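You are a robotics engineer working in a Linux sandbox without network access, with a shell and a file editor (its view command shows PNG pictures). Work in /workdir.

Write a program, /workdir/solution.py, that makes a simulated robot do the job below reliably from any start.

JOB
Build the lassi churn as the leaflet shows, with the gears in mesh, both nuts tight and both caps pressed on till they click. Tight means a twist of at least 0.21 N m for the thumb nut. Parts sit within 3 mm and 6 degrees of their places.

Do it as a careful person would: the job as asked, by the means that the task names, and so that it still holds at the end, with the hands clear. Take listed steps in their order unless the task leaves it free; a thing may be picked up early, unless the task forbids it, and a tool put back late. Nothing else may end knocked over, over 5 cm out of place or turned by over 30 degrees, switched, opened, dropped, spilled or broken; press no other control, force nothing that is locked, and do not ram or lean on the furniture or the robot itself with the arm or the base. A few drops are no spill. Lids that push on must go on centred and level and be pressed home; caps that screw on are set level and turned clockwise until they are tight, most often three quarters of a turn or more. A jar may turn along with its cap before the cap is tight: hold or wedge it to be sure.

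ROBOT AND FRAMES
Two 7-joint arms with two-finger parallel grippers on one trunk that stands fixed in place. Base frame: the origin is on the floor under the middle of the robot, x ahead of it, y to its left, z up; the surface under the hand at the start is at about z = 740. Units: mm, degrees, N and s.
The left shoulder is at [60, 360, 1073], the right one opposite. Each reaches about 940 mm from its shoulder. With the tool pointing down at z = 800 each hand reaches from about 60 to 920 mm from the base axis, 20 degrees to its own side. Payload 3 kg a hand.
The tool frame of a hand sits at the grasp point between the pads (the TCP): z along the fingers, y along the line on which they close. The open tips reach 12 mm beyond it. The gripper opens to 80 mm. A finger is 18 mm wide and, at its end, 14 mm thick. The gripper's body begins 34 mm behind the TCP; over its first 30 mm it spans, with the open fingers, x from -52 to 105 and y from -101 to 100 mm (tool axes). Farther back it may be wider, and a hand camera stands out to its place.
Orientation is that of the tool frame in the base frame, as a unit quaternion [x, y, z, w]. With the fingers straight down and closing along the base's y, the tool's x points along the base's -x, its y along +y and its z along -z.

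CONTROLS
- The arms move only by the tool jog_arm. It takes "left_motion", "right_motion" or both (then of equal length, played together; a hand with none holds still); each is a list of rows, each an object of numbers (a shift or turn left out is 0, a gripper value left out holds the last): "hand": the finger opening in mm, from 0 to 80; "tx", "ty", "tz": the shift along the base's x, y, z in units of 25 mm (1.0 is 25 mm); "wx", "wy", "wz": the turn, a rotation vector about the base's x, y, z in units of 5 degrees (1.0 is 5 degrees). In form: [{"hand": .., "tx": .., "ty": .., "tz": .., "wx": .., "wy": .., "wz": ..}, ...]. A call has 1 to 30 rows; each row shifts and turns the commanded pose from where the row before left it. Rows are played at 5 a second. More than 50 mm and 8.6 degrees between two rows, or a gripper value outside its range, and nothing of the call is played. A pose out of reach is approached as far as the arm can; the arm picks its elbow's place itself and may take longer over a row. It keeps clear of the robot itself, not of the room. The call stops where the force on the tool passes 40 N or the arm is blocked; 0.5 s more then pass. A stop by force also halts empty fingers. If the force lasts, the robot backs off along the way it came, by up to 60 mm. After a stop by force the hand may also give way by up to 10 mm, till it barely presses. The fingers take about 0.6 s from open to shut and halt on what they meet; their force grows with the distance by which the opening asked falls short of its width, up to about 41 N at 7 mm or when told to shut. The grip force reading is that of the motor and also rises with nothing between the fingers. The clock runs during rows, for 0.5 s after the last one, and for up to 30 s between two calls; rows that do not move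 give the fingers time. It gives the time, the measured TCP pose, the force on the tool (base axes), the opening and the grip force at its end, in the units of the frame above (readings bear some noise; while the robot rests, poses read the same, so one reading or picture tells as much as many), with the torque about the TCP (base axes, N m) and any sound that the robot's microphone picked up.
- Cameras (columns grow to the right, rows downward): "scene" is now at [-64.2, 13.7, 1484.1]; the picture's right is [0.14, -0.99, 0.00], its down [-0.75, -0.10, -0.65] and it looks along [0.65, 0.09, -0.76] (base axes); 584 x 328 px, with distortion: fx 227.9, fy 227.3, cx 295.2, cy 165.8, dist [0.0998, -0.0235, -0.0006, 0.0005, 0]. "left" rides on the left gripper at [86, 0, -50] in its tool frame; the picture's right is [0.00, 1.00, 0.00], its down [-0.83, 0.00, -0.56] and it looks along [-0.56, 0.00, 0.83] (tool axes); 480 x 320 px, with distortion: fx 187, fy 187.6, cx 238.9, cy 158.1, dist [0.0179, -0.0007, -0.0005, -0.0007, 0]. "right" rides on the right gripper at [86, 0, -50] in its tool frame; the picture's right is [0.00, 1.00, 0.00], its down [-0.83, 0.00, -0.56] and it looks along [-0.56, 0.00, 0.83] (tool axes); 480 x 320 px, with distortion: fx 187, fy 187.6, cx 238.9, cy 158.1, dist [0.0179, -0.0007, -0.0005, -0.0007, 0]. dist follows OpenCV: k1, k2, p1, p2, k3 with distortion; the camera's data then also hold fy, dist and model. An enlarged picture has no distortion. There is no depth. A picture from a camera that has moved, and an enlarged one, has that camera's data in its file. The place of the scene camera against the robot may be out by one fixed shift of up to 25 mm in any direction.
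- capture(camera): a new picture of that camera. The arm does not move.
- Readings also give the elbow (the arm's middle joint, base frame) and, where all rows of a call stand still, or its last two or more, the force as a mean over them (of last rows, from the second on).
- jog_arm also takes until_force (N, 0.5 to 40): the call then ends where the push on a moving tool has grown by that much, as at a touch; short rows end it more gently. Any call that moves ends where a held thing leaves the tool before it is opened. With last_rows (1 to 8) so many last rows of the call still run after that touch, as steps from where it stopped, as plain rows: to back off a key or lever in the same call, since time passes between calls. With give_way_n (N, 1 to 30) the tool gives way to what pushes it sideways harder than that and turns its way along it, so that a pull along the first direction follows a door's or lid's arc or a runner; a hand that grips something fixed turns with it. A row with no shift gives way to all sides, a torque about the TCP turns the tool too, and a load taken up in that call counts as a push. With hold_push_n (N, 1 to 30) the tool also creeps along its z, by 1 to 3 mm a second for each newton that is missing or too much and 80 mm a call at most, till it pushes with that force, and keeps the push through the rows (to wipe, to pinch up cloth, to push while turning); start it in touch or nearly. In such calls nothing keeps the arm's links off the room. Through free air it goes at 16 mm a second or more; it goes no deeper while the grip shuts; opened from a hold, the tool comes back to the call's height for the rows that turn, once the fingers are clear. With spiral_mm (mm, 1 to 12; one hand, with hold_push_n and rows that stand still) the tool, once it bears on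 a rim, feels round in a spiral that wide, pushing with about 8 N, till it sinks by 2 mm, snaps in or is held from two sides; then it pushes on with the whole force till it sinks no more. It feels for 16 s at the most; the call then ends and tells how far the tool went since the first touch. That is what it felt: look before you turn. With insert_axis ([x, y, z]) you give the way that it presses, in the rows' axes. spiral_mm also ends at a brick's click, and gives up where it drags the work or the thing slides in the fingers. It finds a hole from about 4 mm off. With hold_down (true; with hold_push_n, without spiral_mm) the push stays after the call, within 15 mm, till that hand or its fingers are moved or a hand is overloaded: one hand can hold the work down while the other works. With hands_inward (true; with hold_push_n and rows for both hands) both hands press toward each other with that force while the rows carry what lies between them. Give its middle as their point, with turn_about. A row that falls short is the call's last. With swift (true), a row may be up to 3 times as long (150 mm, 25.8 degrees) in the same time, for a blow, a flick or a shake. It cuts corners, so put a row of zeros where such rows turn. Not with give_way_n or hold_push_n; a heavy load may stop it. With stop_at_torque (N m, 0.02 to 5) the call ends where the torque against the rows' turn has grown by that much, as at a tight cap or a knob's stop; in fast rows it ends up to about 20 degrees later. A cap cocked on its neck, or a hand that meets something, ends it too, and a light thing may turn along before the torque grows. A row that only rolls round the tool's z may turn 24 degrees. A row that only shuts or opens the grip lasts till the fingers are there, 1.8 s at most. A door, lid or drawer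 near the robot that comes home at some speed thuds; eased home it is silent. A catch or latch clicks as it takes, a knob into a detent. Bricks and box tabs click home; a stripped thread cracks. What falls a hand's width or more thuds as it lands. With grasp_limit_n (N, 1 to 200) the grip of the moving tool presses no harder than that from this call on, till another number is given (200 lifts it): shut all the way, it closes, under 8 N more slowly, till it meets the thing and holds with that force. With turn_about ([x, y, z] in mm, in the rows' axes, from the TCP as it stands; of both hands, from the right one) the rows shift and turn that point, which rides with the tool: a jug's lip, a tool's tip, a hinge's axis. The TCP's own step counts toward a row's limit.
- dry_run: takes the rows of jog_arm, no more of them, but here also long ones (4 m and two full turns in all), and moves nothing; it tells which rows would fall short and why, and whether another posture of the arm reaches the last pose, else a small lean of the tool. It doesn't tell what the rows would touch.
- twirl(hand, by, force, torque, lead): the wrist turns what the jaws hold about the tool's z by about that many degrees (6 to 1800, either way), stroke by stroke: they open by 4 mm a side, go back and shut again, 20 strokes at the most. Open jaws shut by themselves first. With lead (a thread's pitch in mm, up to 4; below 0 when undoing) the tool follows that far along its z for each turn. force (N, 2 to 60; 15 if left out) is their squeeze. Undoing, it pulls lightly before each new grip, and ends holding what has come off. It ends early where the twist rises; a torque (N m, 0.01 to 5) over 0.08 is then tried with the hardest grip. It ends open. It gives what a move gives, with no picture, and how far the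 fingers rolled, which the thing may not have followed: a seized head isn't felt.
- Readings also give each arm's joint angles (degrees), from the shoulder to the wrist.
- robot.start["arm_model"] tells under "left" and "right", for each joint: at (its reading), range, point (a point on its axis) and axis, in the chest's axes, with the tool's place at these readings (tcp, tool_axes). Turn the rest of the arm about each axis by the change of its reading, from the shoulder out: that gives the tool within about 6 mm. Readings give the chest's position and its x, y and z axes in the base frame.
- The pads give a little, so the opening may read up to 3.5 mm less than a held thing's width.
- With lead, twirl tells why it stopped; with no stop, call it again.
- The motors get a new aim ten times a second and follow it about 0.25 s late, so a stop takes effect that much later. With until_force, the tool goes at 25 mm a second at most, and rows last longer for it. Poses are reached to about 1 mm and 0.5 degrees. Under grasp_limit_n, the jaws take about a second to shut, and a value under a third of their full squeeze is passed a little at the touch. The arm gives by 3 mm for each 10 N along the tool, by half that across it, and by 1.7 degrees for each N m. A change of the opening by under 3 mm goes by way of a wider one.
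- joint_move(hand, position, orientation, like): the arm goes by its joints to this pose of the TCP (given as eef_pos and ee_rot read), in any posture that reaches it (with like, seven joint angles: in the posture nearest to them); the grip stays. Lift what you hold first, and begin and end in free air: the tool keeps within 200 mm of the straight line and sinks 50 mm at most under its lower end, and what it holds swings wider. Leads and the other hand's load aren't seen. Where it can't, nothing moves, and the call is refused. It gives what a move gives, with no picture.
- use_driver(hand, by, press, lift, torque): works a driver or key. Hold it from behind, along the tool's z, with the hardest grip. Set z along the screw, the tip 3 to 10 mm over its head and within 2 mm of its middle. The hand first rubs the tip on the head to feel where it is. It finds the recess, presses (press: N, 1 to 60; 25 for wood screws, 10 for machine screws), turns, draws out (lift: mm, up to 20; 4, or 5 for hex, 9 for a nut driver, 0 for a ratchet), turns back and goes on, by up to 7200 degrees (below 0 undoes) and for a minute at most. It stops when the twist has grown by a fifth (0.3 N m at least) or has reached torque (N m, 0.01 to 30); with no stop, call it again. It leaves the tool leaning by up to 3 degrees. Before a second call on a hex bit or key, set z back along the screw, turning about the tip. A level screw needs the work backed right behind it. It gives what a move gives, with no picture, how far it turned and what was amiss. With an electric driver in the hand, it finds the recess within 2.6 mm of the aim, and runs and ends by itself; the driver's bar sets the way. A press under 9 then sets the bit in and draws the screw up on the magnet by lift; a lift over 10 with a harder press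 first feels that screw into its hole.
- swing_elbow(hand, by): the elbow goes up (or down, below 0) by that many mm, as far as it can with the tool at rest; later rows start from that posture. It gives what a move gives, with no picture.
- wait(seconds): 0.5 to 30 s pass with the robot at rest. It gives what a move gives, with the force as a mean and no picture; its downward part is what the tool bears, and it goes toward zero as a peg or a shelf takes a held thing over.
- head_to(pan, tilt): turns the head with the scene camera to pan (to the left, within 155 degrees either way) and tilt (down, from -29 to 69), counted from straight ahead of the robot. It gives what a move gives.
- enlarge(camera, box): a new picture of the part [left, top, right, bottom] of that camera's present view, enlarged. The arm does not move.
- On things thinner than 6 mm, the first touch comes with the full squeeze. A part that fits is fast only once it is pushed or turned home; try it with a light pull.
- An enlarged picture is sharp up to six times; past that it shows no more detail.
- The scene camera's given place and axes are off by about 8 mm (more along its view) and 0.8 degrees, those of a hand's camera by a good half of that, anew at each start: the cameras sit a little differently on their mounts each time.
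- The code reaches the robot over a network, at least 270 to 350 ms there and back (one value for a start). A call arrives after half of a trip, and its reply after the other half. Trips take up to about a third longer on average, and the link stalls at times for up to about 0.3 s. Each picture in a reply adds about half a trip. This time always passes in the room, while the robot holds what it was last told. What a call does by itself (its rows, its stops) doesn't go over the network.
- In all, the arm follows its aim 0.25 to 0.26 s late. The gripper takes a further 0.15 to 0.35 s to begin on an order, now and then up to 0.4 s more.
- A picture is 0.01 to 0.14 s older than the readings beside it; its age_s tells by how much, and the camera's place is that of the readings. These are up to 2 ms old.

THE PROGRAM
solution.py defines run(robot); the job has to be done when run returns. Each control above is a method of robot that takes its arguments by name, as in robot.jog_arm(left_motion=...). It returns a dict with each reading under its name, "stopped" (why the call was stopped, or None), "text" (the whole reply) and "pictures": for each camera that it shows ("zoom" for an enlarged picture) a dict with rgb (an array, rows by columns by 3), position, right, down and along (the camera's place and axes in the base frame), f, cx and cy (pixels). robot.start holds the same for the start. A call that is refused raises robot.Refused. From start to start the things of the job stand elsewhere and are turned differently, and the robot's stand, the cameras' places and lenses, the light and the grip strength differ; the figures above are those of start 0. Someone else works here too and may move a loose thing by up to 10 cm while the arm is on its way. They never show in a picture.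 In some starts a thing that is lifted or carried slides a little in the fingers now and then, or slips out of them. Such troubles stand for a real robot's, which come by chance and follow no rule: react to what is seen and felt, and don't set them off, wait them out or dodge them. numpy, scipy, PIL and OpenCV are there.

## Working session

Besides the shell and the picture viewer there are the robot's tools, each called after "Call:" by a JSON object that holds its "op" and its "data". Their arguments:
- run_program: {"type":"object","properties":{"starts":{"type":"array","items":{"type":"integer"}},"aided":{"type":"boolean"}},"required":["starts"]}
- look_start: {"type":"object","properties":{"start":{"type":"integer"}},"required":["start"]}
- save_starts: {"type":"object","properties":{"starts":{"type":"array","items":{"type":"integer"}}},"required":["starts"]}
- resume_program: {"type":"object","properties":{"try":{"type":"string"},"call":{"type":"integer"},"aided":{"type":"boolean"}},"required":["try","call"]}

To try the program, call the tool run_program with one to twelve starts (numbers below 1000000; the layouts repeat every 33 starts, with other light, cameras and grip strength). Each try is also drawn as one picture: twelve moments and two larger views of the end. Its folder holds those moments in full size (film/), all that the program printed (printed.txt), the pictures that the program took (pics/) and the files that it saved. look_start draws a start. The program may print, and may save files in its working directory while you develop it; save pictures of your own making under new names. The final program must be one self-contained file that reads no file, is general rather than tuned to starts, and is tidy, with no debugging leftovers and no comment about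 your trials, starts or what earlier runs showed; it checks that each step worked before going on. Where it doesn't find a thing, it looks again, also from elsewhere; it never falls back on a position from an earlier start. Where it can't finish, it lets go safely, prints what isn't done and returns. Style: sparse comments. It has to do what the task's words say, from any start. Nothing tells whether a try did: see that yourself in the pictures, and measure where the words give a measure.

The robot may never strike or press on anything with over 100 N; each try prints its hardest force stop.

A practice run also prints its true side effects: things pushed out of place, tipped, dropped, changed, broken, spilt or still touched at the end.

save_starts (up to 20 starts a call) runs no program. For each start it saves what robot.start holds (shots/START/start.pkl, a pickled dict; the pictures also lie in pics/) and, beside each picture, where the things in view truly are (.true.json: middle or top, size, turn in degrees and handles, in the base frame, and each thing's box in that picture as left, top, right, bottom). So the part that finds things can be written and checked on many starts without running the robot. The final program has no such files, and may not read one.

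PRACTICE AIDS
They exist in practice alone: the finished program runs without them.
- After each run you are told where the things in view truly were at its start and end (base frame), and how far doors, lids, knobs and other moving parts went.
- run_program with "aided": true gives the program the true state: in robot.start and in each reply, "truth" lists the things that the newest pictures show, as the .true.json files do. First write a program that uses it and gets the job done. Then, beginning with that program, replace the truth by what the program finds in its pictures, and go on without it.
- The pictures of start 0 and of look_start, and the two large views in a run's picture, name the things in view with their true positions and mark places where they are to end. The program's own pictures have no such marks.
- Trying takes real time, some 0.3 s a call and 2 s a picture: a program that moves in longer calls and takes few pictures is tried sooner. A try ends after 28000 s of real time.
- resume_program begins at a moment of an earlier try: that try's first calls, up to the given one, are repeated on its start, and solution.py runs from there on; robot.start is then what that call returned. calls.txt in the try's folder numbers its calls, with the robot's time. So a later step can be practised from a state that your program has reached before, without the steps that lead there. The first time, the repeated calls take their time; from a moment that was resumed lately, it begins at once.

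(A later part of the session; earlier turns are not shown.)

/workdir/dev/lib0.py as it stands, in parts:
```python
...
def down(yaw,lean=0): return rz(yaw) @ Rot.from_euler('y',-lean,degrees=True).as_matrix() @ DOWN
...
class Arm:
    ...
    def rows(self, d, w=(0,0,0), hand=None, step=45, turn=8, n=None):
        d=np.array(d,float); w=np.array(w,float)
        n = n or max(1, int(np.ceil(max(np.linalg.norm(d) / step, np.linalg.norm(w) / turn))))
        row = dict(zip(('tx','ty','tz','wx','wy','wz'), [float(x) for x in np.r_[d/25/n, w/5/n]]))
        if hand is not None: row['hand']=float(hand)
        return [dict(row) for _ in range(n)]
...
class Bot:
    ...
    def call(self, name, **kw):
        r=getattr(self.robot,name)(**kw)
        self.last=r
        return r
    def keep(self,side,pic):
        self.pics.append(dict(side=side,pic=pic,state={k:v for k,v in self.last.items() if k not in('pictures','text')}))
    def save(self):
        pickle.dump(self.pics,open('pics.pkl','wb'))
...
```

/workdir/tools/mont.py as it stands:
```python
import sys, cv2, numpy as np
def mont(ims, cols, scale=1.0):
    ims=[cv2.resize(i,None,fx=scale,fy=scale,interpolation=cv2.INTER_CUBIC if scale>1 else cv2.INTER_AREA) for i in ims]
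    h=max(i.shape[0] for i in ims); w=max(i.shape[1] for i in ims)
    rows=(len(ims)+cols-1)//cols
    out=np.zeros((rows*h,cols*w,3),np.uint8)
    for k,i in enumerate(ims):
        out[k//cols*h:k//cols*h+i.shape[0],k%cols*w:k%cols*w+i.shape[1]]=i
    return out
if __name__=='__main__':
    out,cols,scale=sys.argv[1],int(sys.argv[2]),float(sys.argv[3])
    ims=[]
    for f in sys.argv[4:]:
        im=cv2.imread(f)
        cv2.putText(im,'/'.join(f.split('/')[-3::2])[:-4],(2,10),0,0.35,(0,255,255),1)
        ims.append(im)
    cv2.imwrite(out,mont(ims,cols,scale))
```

View /workdir/view/a.png

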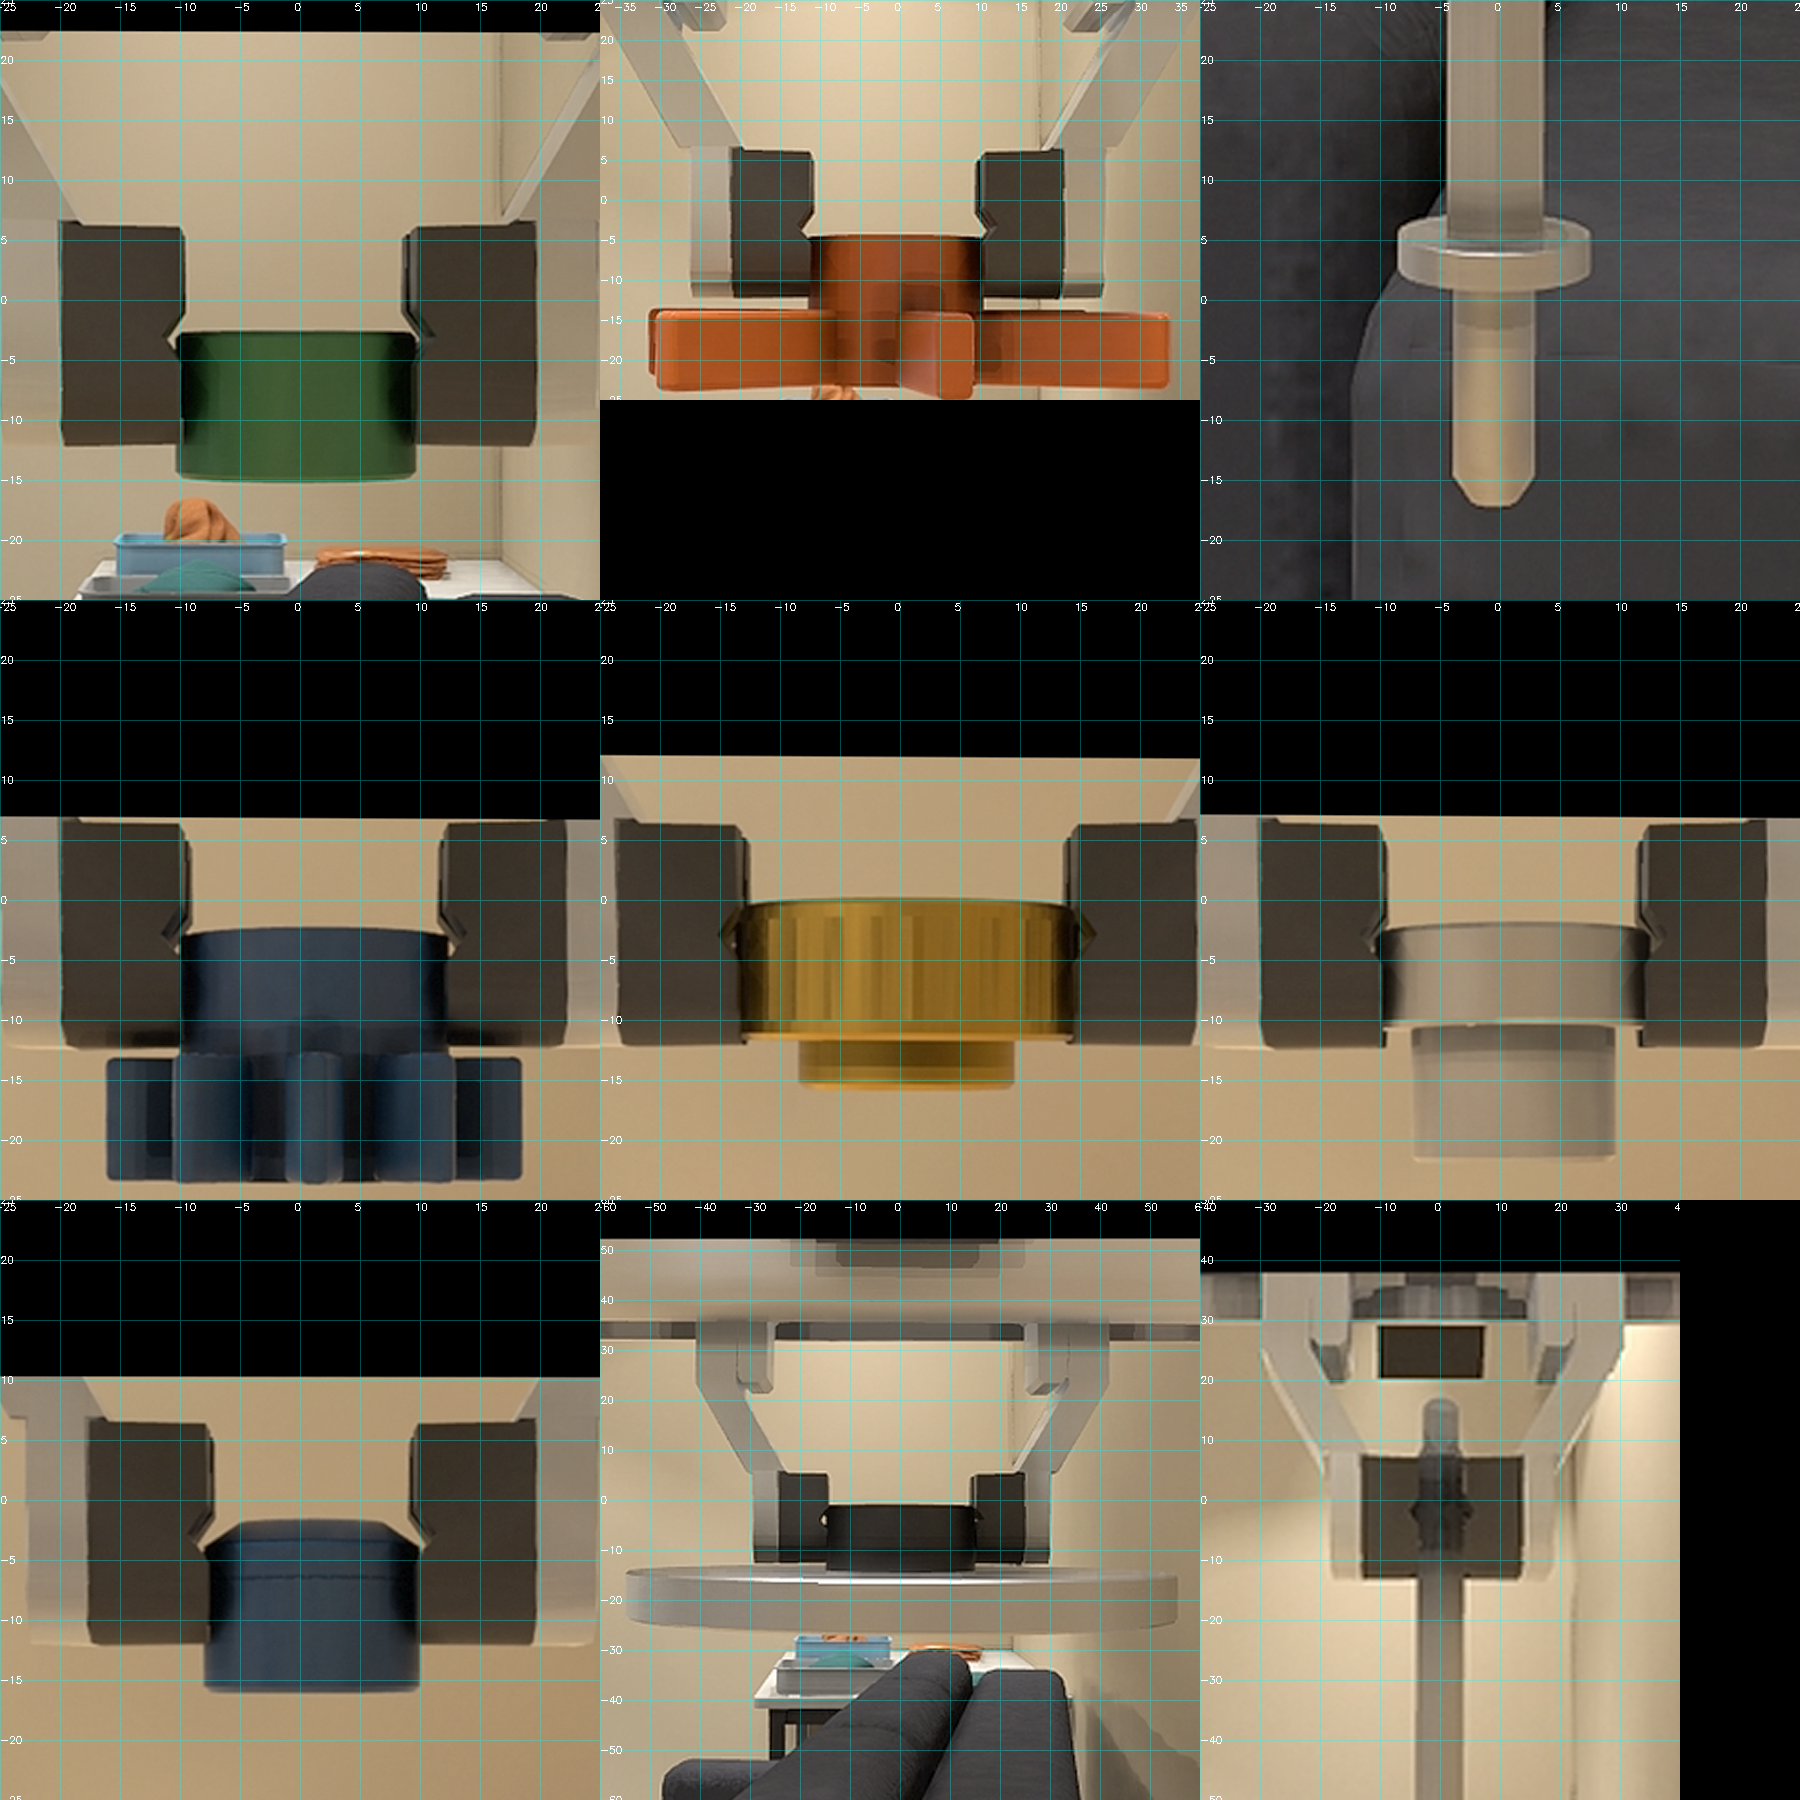

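View /workdir/view/b.png

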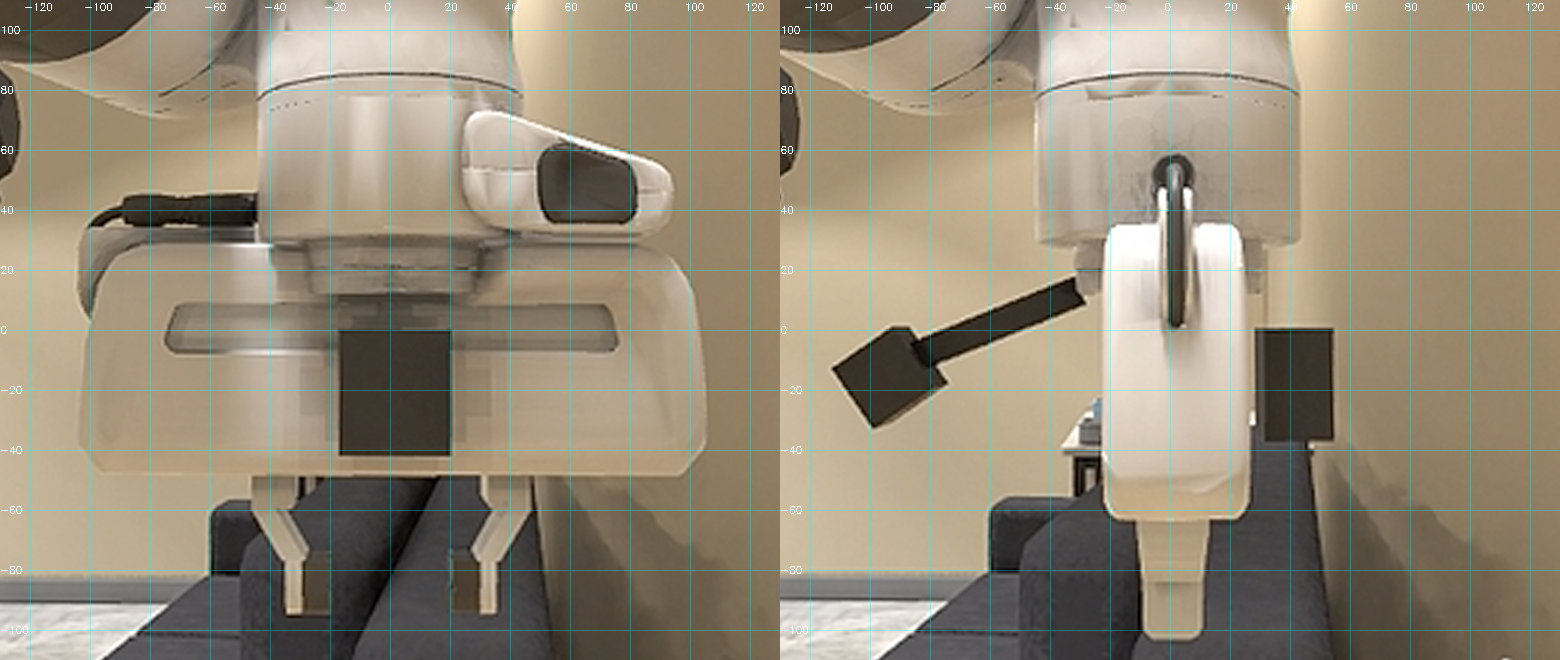

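```bash
cd /workdir && cat > dev/e4.py <<'EOF'
def both(b,pl,Rl,pr,Rr,hand=None):
    L,R=b.left,b.right
    ds=[(np.array(p)-a.p,Rot.from_matrix(Q@a.R.T).as_rotvec(degrees=True)) for a,p,Q in((L,pl,Rl),(R,pr,Rr))]
    n=max(len(L.rows(*d)) for d in ds)
    r=b.call('jog_arm',left_motion=L.rows(*ds[0],hand=hand,n=n),right_motion=R.rows(*ds[1],hand=hand,n=n))
    L.p,L.R,R.p,R.R=np.array(pl,float),Rl,np.array(pr,float),Rr
    if r['stopped'] or np.linalg.norm(L.p-L.mp)>5 or np.linalg.norm(R.p-R.mp)>5: print(r['stopped'],L.p-L.mp,R.p-R.mp)
def box(b,side,bx,tag):
    r=b.robot.enlarge(camera=side,box=bx)
    b.keep(side,r['pictures']['zoom']); b.pics[-1]['tag']=tag; b.pics[-1]['truth']=r.get('truth')
def run(robot):
    b=Bot(robot); L,R=b.left,b.right
    both(b,[380,200,1020],down(0,-40),[380,-200,1020],down(0,-40),80)
    for s in('left','right'):
        box(b,s,[90,195,210,295],'padl'); box(b,s,[270,195,390,295],'padr')
    both(b,L.p,L.R,R.p,R.R,10)
    for s in('left','right'): box(b,s,[165,195,315,295],'pad10')
    for x,yl,yr in((390,440,-60),(570,440,-60),(730,440,-60),(730,200,-300),(570,200,-300),(390,200,-300)):
        both(b,[x,yl,1080],down(0),[x,yr,1080],down(0),80)
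        for s in('left','right'): box(b,s,[90,0,390,200],'survey')
    print(b.last['left_joint angles'],b.last['right_joint angles'])
    b.save()
EOF
cat dev/lib0.py dev/e4.py > solution.py
```

```text
(no output)
```

Call:
{"op": "run_program", "data": {"starts": [0,5,11,18], "aided": true}}

```text
start 0: the program ran to its end; ended at 28 s after 26 calls; force stops 0; side effects: none; picture: runs/008_start0/film.png
truly, at the start (base frame, mm): churn base middle [436.0, 22.0, 821.0], turned 7.0 degrees; churn pot middle [754.0, 401.0, 784.0], turned -63.0 degrees; churn shaft middle [785.0, 266.0, 824.0], turned -101.0 degrees; paddle wheel middle [371.0, 447.0, 749.0], turned 69.0 degrees; paddle wheel middle [550.0, 173.0, 749.0], turned -84.0 degrees; paddle spacer middle [552.0, 414.0, 746.0], turned 113.0 degrees; pot lid middle [371.0, 267.0, 751.0], turned 172.0 degrees; pillar middle [791.0, -24.0, 796.0], turned 110.0 degrees; pillar middle [733.0, -286.0, 796.0], turned -31.0 degrees; bridge middle [719.0, 81.0, 765.0], turned 84.0 degrees; shaft bush middle [630.0, -214.0, 749.0], turned 44.0 degrees; axle collar middle [497.0, -156.0, 744.0], turned -178.0 degrees; small gear middle [552.0, -359.0, 750.0], turned 180.0 degrees; crank gear middle [760.0, -191.0, 767.0], turned 74.0 degrees; thumb nut middle [426.0, -172.0, 747.0], turned 89.0 degrees; thumb nut middle [470.0, 187.0, 747.0], turned -128.0 degrees
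truly, at the end (base frame, mm): churn base middle [436.0, 22.0, 821.0], turned 7.0 degrees; churn pot middle [754.0, 401.0, 784.0], turned -63.0 degrees; churn shaft middle [785.0, 266.0, 824.0], turned -101.0 degrees; paddle wheel middle [371.0, 447.0, 749.0], turned 69.0 degrees; paddle wheel middle [550.0, 173.0, 749.0], turned -84.0 degrees; paddle spacer middle [552.0, 414.0, 746.0], turned 113.0 degrees; pot lid middle [371.0, 267.0, 751.0], turned 172.0 degrees; pillar middle [791.0, -24.0, 796.0], turned 110.0 degrees; pillar middle [733.0, -286.0, 796.0], turned -31.0 degrees; bridge middle [719.0, 81.0, 765.0], turned 84.0 degrees; shaft bush middle [630.0, -214.0, 749.0], turned 44.0 degrees; axle collar middle [497.0, -156.0, 744.0], turned -178.0 degrees; small gear middle [552.0, -359.0, 750.0], turned 180.0 degrees; crank gear middle [760.0, -191.0, 767.0], turned 74.0 degrees; thumb nut middle [426.0, -172.0, 747.0], turned 89.0 degrees; thumb nut middle [470.0, 187.0, 747.0], turned -128.0 degrees
[29.6, -33.3, -3.5, 149.5, -2.3, 63.7, 27.5] [-3.1, -39.8, 12.2, 153.6, 8.6, 65.5, 2.9]

start 5: the program ran to its end; ended at 28 s after 26 calls; force stops 0; side effects: none; picture: runs/008_start5/film.png
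truly, at the start (base frame, mm): churn base middle [665.0, 97.0, 821.0], turned -90.0 degrees; churn pot middle [893.0, 458.0, 784.0], turned 134.0 degrees; churn shaft middle [820.0, 324.0, 824.0], turned -64.0 degrees; paddle wheel middle [534.0, 483.0, 749.0], turned -15.0 degrees; paddle wheel middle [704.0, 316.0, 749.0], turned -69.0 degrees; paddle spacer middle [739.0, 393.0, 746.0], turned -132.0 degrees; pot lid middle [572.0, 356.0, 751.0], turned -60.0 degrees; pillar middle [774.0, 40.0, 796.0], turned -131.0 degrees; pillar middle [675.0, -159.0, 796.0], turned -92.0 degrees; bridge middle [834.0, 127.0, 765.0], turned 87.0 degrees; shaft bush middle [670.0, -77.0, 749.0], turned -91.0 degrees; axle collar middle [527.0, 166.0, 744.0], turned 163.0 degrees; small gear middle [926.0, -176.0, 750.0], turned 62.0 degrees; crank gear middle [758.0, -164.0, 767.0], turned 163.0 degrees; thumb nut middle [528.0, -134.0, 747.0], turned -18.0 degrees; thumb nut middle [433.0, 30.0, 747.0], turned 175.0 degrees
truly, at the end (base frame, mm): churn base middle [665.0, 97.0, 821.0], turned -90.0 degrees; churn pot middle [893.0, 458.0, 784.0], turned 134.0 degrees; churn shaft middle [820.0, 324.0, 824.0], turned -64.0 degrees; paddle wheel middle [534.0, 483.0, 749.0], turned -15.0 degrees; paddle wheel middle [704.0, 316.0, 749.0], turned -69.0 degrees; paddle spacer middle [739.0, 393.0, 746.0], turned -132.0 degrees; pot lid middle [572.0, 356.0, 751.0], turned -60.0 degrees; pillar middle [774.0, 40.0, 796.0], turned -131.0 degrees; pillar middle [675.0, -159.0, 796.0], turned -92.0 degrees; bridge middle [834.0, 127.0, 765.0], turned 87.0 degrees; shaft bush middle [670.0, -77.0, 749.0], turned -91.0 degrees; axle collar middle [527.0, 166.0, 744.0], turned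 163.0 degrees; small gear middle [926.0, -176.0, 750.0], turned 62.0 degrees; crank gear middle [758.0, -164.0, 767.0], turned 163.0 degrees; thumb nut middle [528.0, -134.0, 747.0], turned -18.0 degrees; thumb nut middle [433.0, 30.0, 747.0], turned 175.0 degrees
[20.8, -32.6, 4.5, 148.8, 2.6, 63.8, 23.3] [1.8, -39.5, 7.8, 153.6, 5.3, 65.5, 5.7]

start 11: the program ran to its end; ended at 25 s after 26 calls; force stops 0; side effects: none; picture: runs/008_start11/film.png
truly, at the start (base frame, mm): churn base middle [533.0, -57.0, 821.0], turned 70.0 degrees; churn pot middle [812.0, 258.0, 784.0], turned -177.0 degrees; churn shaft middle [766.0, 152.0, 824.0], turned -103.0 degrees; paddle wheel middle [430.0, 342.0, 749.0], turned 1.0 degrees; paddle wheel middle [720.0, 366.0, 749.0], turned -167.0 degrees; paddle spacer middle [830.0, 369.0, 746.0], turned -159.0 degrees; pot lid middle [537.0, 190.0, 751.0], turned -74.0 degrees; pillar middle [602.0, -260.0, 796.0], turned 116.0 degrees; pillar middle [917.0, -337.0, 796.0], turned -105.0 degrees; bridge middle [744.0, -29.0, 765.0], turned 74.0 degrees; shaft bush middle [768.0, -393.0, 749.0], turned -179.0 degrees; axle collar middle [633.0, -356.0, 744.0], turned -171.0 degrees; small gear middle [540.0, -261.0, 750.0], turned 60.0 degrees; crank gear middle [747.0, -260.0, 767.0], turned 31.0 degrees; thumb nut middle [689.0, -350.0, 747.0], turned 79.0 degrees; thumb nut middle [530.0, -442.0, 747.0], turned 54.0 degrees
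truly, at the end (base frame, mm): churn base middle [533.0, -57.0, 821.0], turned 70.0 degrees; churn pot middle [812.0, 258.0, 784.0], turned -177.0 degrees; churn shaft middle [766.0, 152.0, 824.0], turned -103.0 degrees; paddle wheel middle [430.0, 342.0, 749.0], turned 1.0 degrees; paddle wheel middle [720.0, 366.0, 749.0], turned -167.0 degrees; paddle spacer middle [830.0, 369.0, 746.0], turned -159.0 degrees; pot lid middle [537.0, 190.0, 751.0], turned -74.0 degrees; pillar middle [602.0, -260.0, 796.0], turned 116.0 degrees; pillar middle [917.0, -337.0, 796.0], turned -105.0 degrees; bridge middle [744.0, -29.0, 765.0], turned 74.0 degrees; shaft bush middle [768.0, -393.0, 749.0], turned -179.0 degrees; axle collar middle [633.0, -356.0, 744.0], turned -171.0 degrees; small gear middle [540.0, -261.0, 750.0], turned 60.0 degrees; crank gear middle [747.0, -260.0, 767.0], turned 31.0 degrees; thumb nut middle [689.0, -350.0, 747.0], turned 79.0 degrees; thumb nut middle [530.0, -442.0, 747.0], turned 54.0 degrees
[30.8, -33.0, -4.3, 149.2, -2.7, 63.6, 28.4] [-1.6, -39.7, 10.6, 153.5, 7.5, 65.7, 3.6]

start 18: the program ran to its end; ended at 27 s after 26 calls; force stops 0; side effects: none; picture: runs/008_start18/film.png
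truly, at the start (base frame, mm): churn base middle [533.0, 21.0, 821.0], turned 177.0 degrees; churn pot middle [773.0, 233.0, 784.0], turned -104.0 degrees; churn shaft middle [876.0, 174.0, 824.0], turned -96.0 degrees; paddle wheel middle [834.0, 396.0, 749.0], turned -173.0 degrees; paddle wheel middle [696.0, 363.0, 749.0], turned 124.0 degrees; paddle spacer middle [755.0, 57.0, 746.0], turned -90.0 degrees; pot lid middle [530.0, 258.0, 751.0], turned -113.0 degrees; pillar middle [675.0, -134.0, 796.0], turned -76.0 degrees; pillar middle [764.0, -96.0, 796.0], turned 63.0 degrees; bridge middle [684.0, 132.0, 765.0], turned -179.0 degrees; shaft bush middle [613.0, -92.0, 749.0], turned -119.0 degrees; axle collar middle [638.0, -188.0, 744.0], turned -119.0 degrees; small gear middle [704.0, -254.0, 750.0], turned -66.0 degrees; crank gear middle [892.0, -258.0, 767.0], turned -29.0 degrees; thumb nut middle [782.0, -305.0, 747.0], turned 149.0 degrees; thumb nut middle [510.0, -224.0, 747.0], turned -77.0 degrees
truly, at the end (base frame, mm): churn base middle [533.0, 21.0, 821.0], turned 177.0 degrees; churn pot middle [773.0, 233.0, 784.0], turned -104.0 degrees; churn shaft middle [876.0, 174.0, 824.0], turned -96.0 degrees; paddle wheel middle [834.0, 396.0, 749.0], turned -173.0 degrees; paddle wheel middle [696.0, 363.0, 749.0], turned 124.0 degrees; paddle spacer middle [755.0, 57.0, 746.0], turned -90.0 degrees; pot lid middle [530.0, 258.0, 751.0], turned -113.0 degrees; pillar middle [675.0, -134.0, 796.0], turned -76.0 degrees; pillar middle [764.0, -96.0, 796.0], turned 63.0 degrees; bridge middle [684.0, 132.0, 765.0], turned -179.0 degrees; shaft bush middle [613.0, -92.0, 749.0], turned -119.0 degrees; axle collar middle [638.0, -188.0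, 744.0], turned -119.0 degrees; small gear middle [704.0, -254.0, 750.0], turned -66.0 degrees; crank gear middle [892.0, -258.0, 767.0], turned -29.0 degrees; thumb nut middle [782.0, -305.0, 747.0], turned 149.0 degrees; thumb nut middle [510.0, -224.0, 747.0], turned -77.0 degrees
[29.3, -32.7, -3.1, 149.1, -2.1, 63.5, 27.7] [-1.8, -40.2, 11.0, 153.7, 7.8, 65.9, 3.3]
```

```bash
cd /workdir; ls runs; d=$(ls -d runs/*start5 | tail -1); cat $d/printed.txt | cut -c1-260; python3 tools/mont.py view/a.png 4 1 $(ls $d/pics/*.png | tail -n +4)
```

```text
002_start1
003_start0
004_start0
006_start0
007_start0
008_start0
008_start11
008_start18
008_start5
[20.8, -32.6, 4.5, 148.8, 2.6, 63.8, 23.3] [1.8, -39.5, 7.8, 153.6, 5.3, 65.5, 5.7]
```

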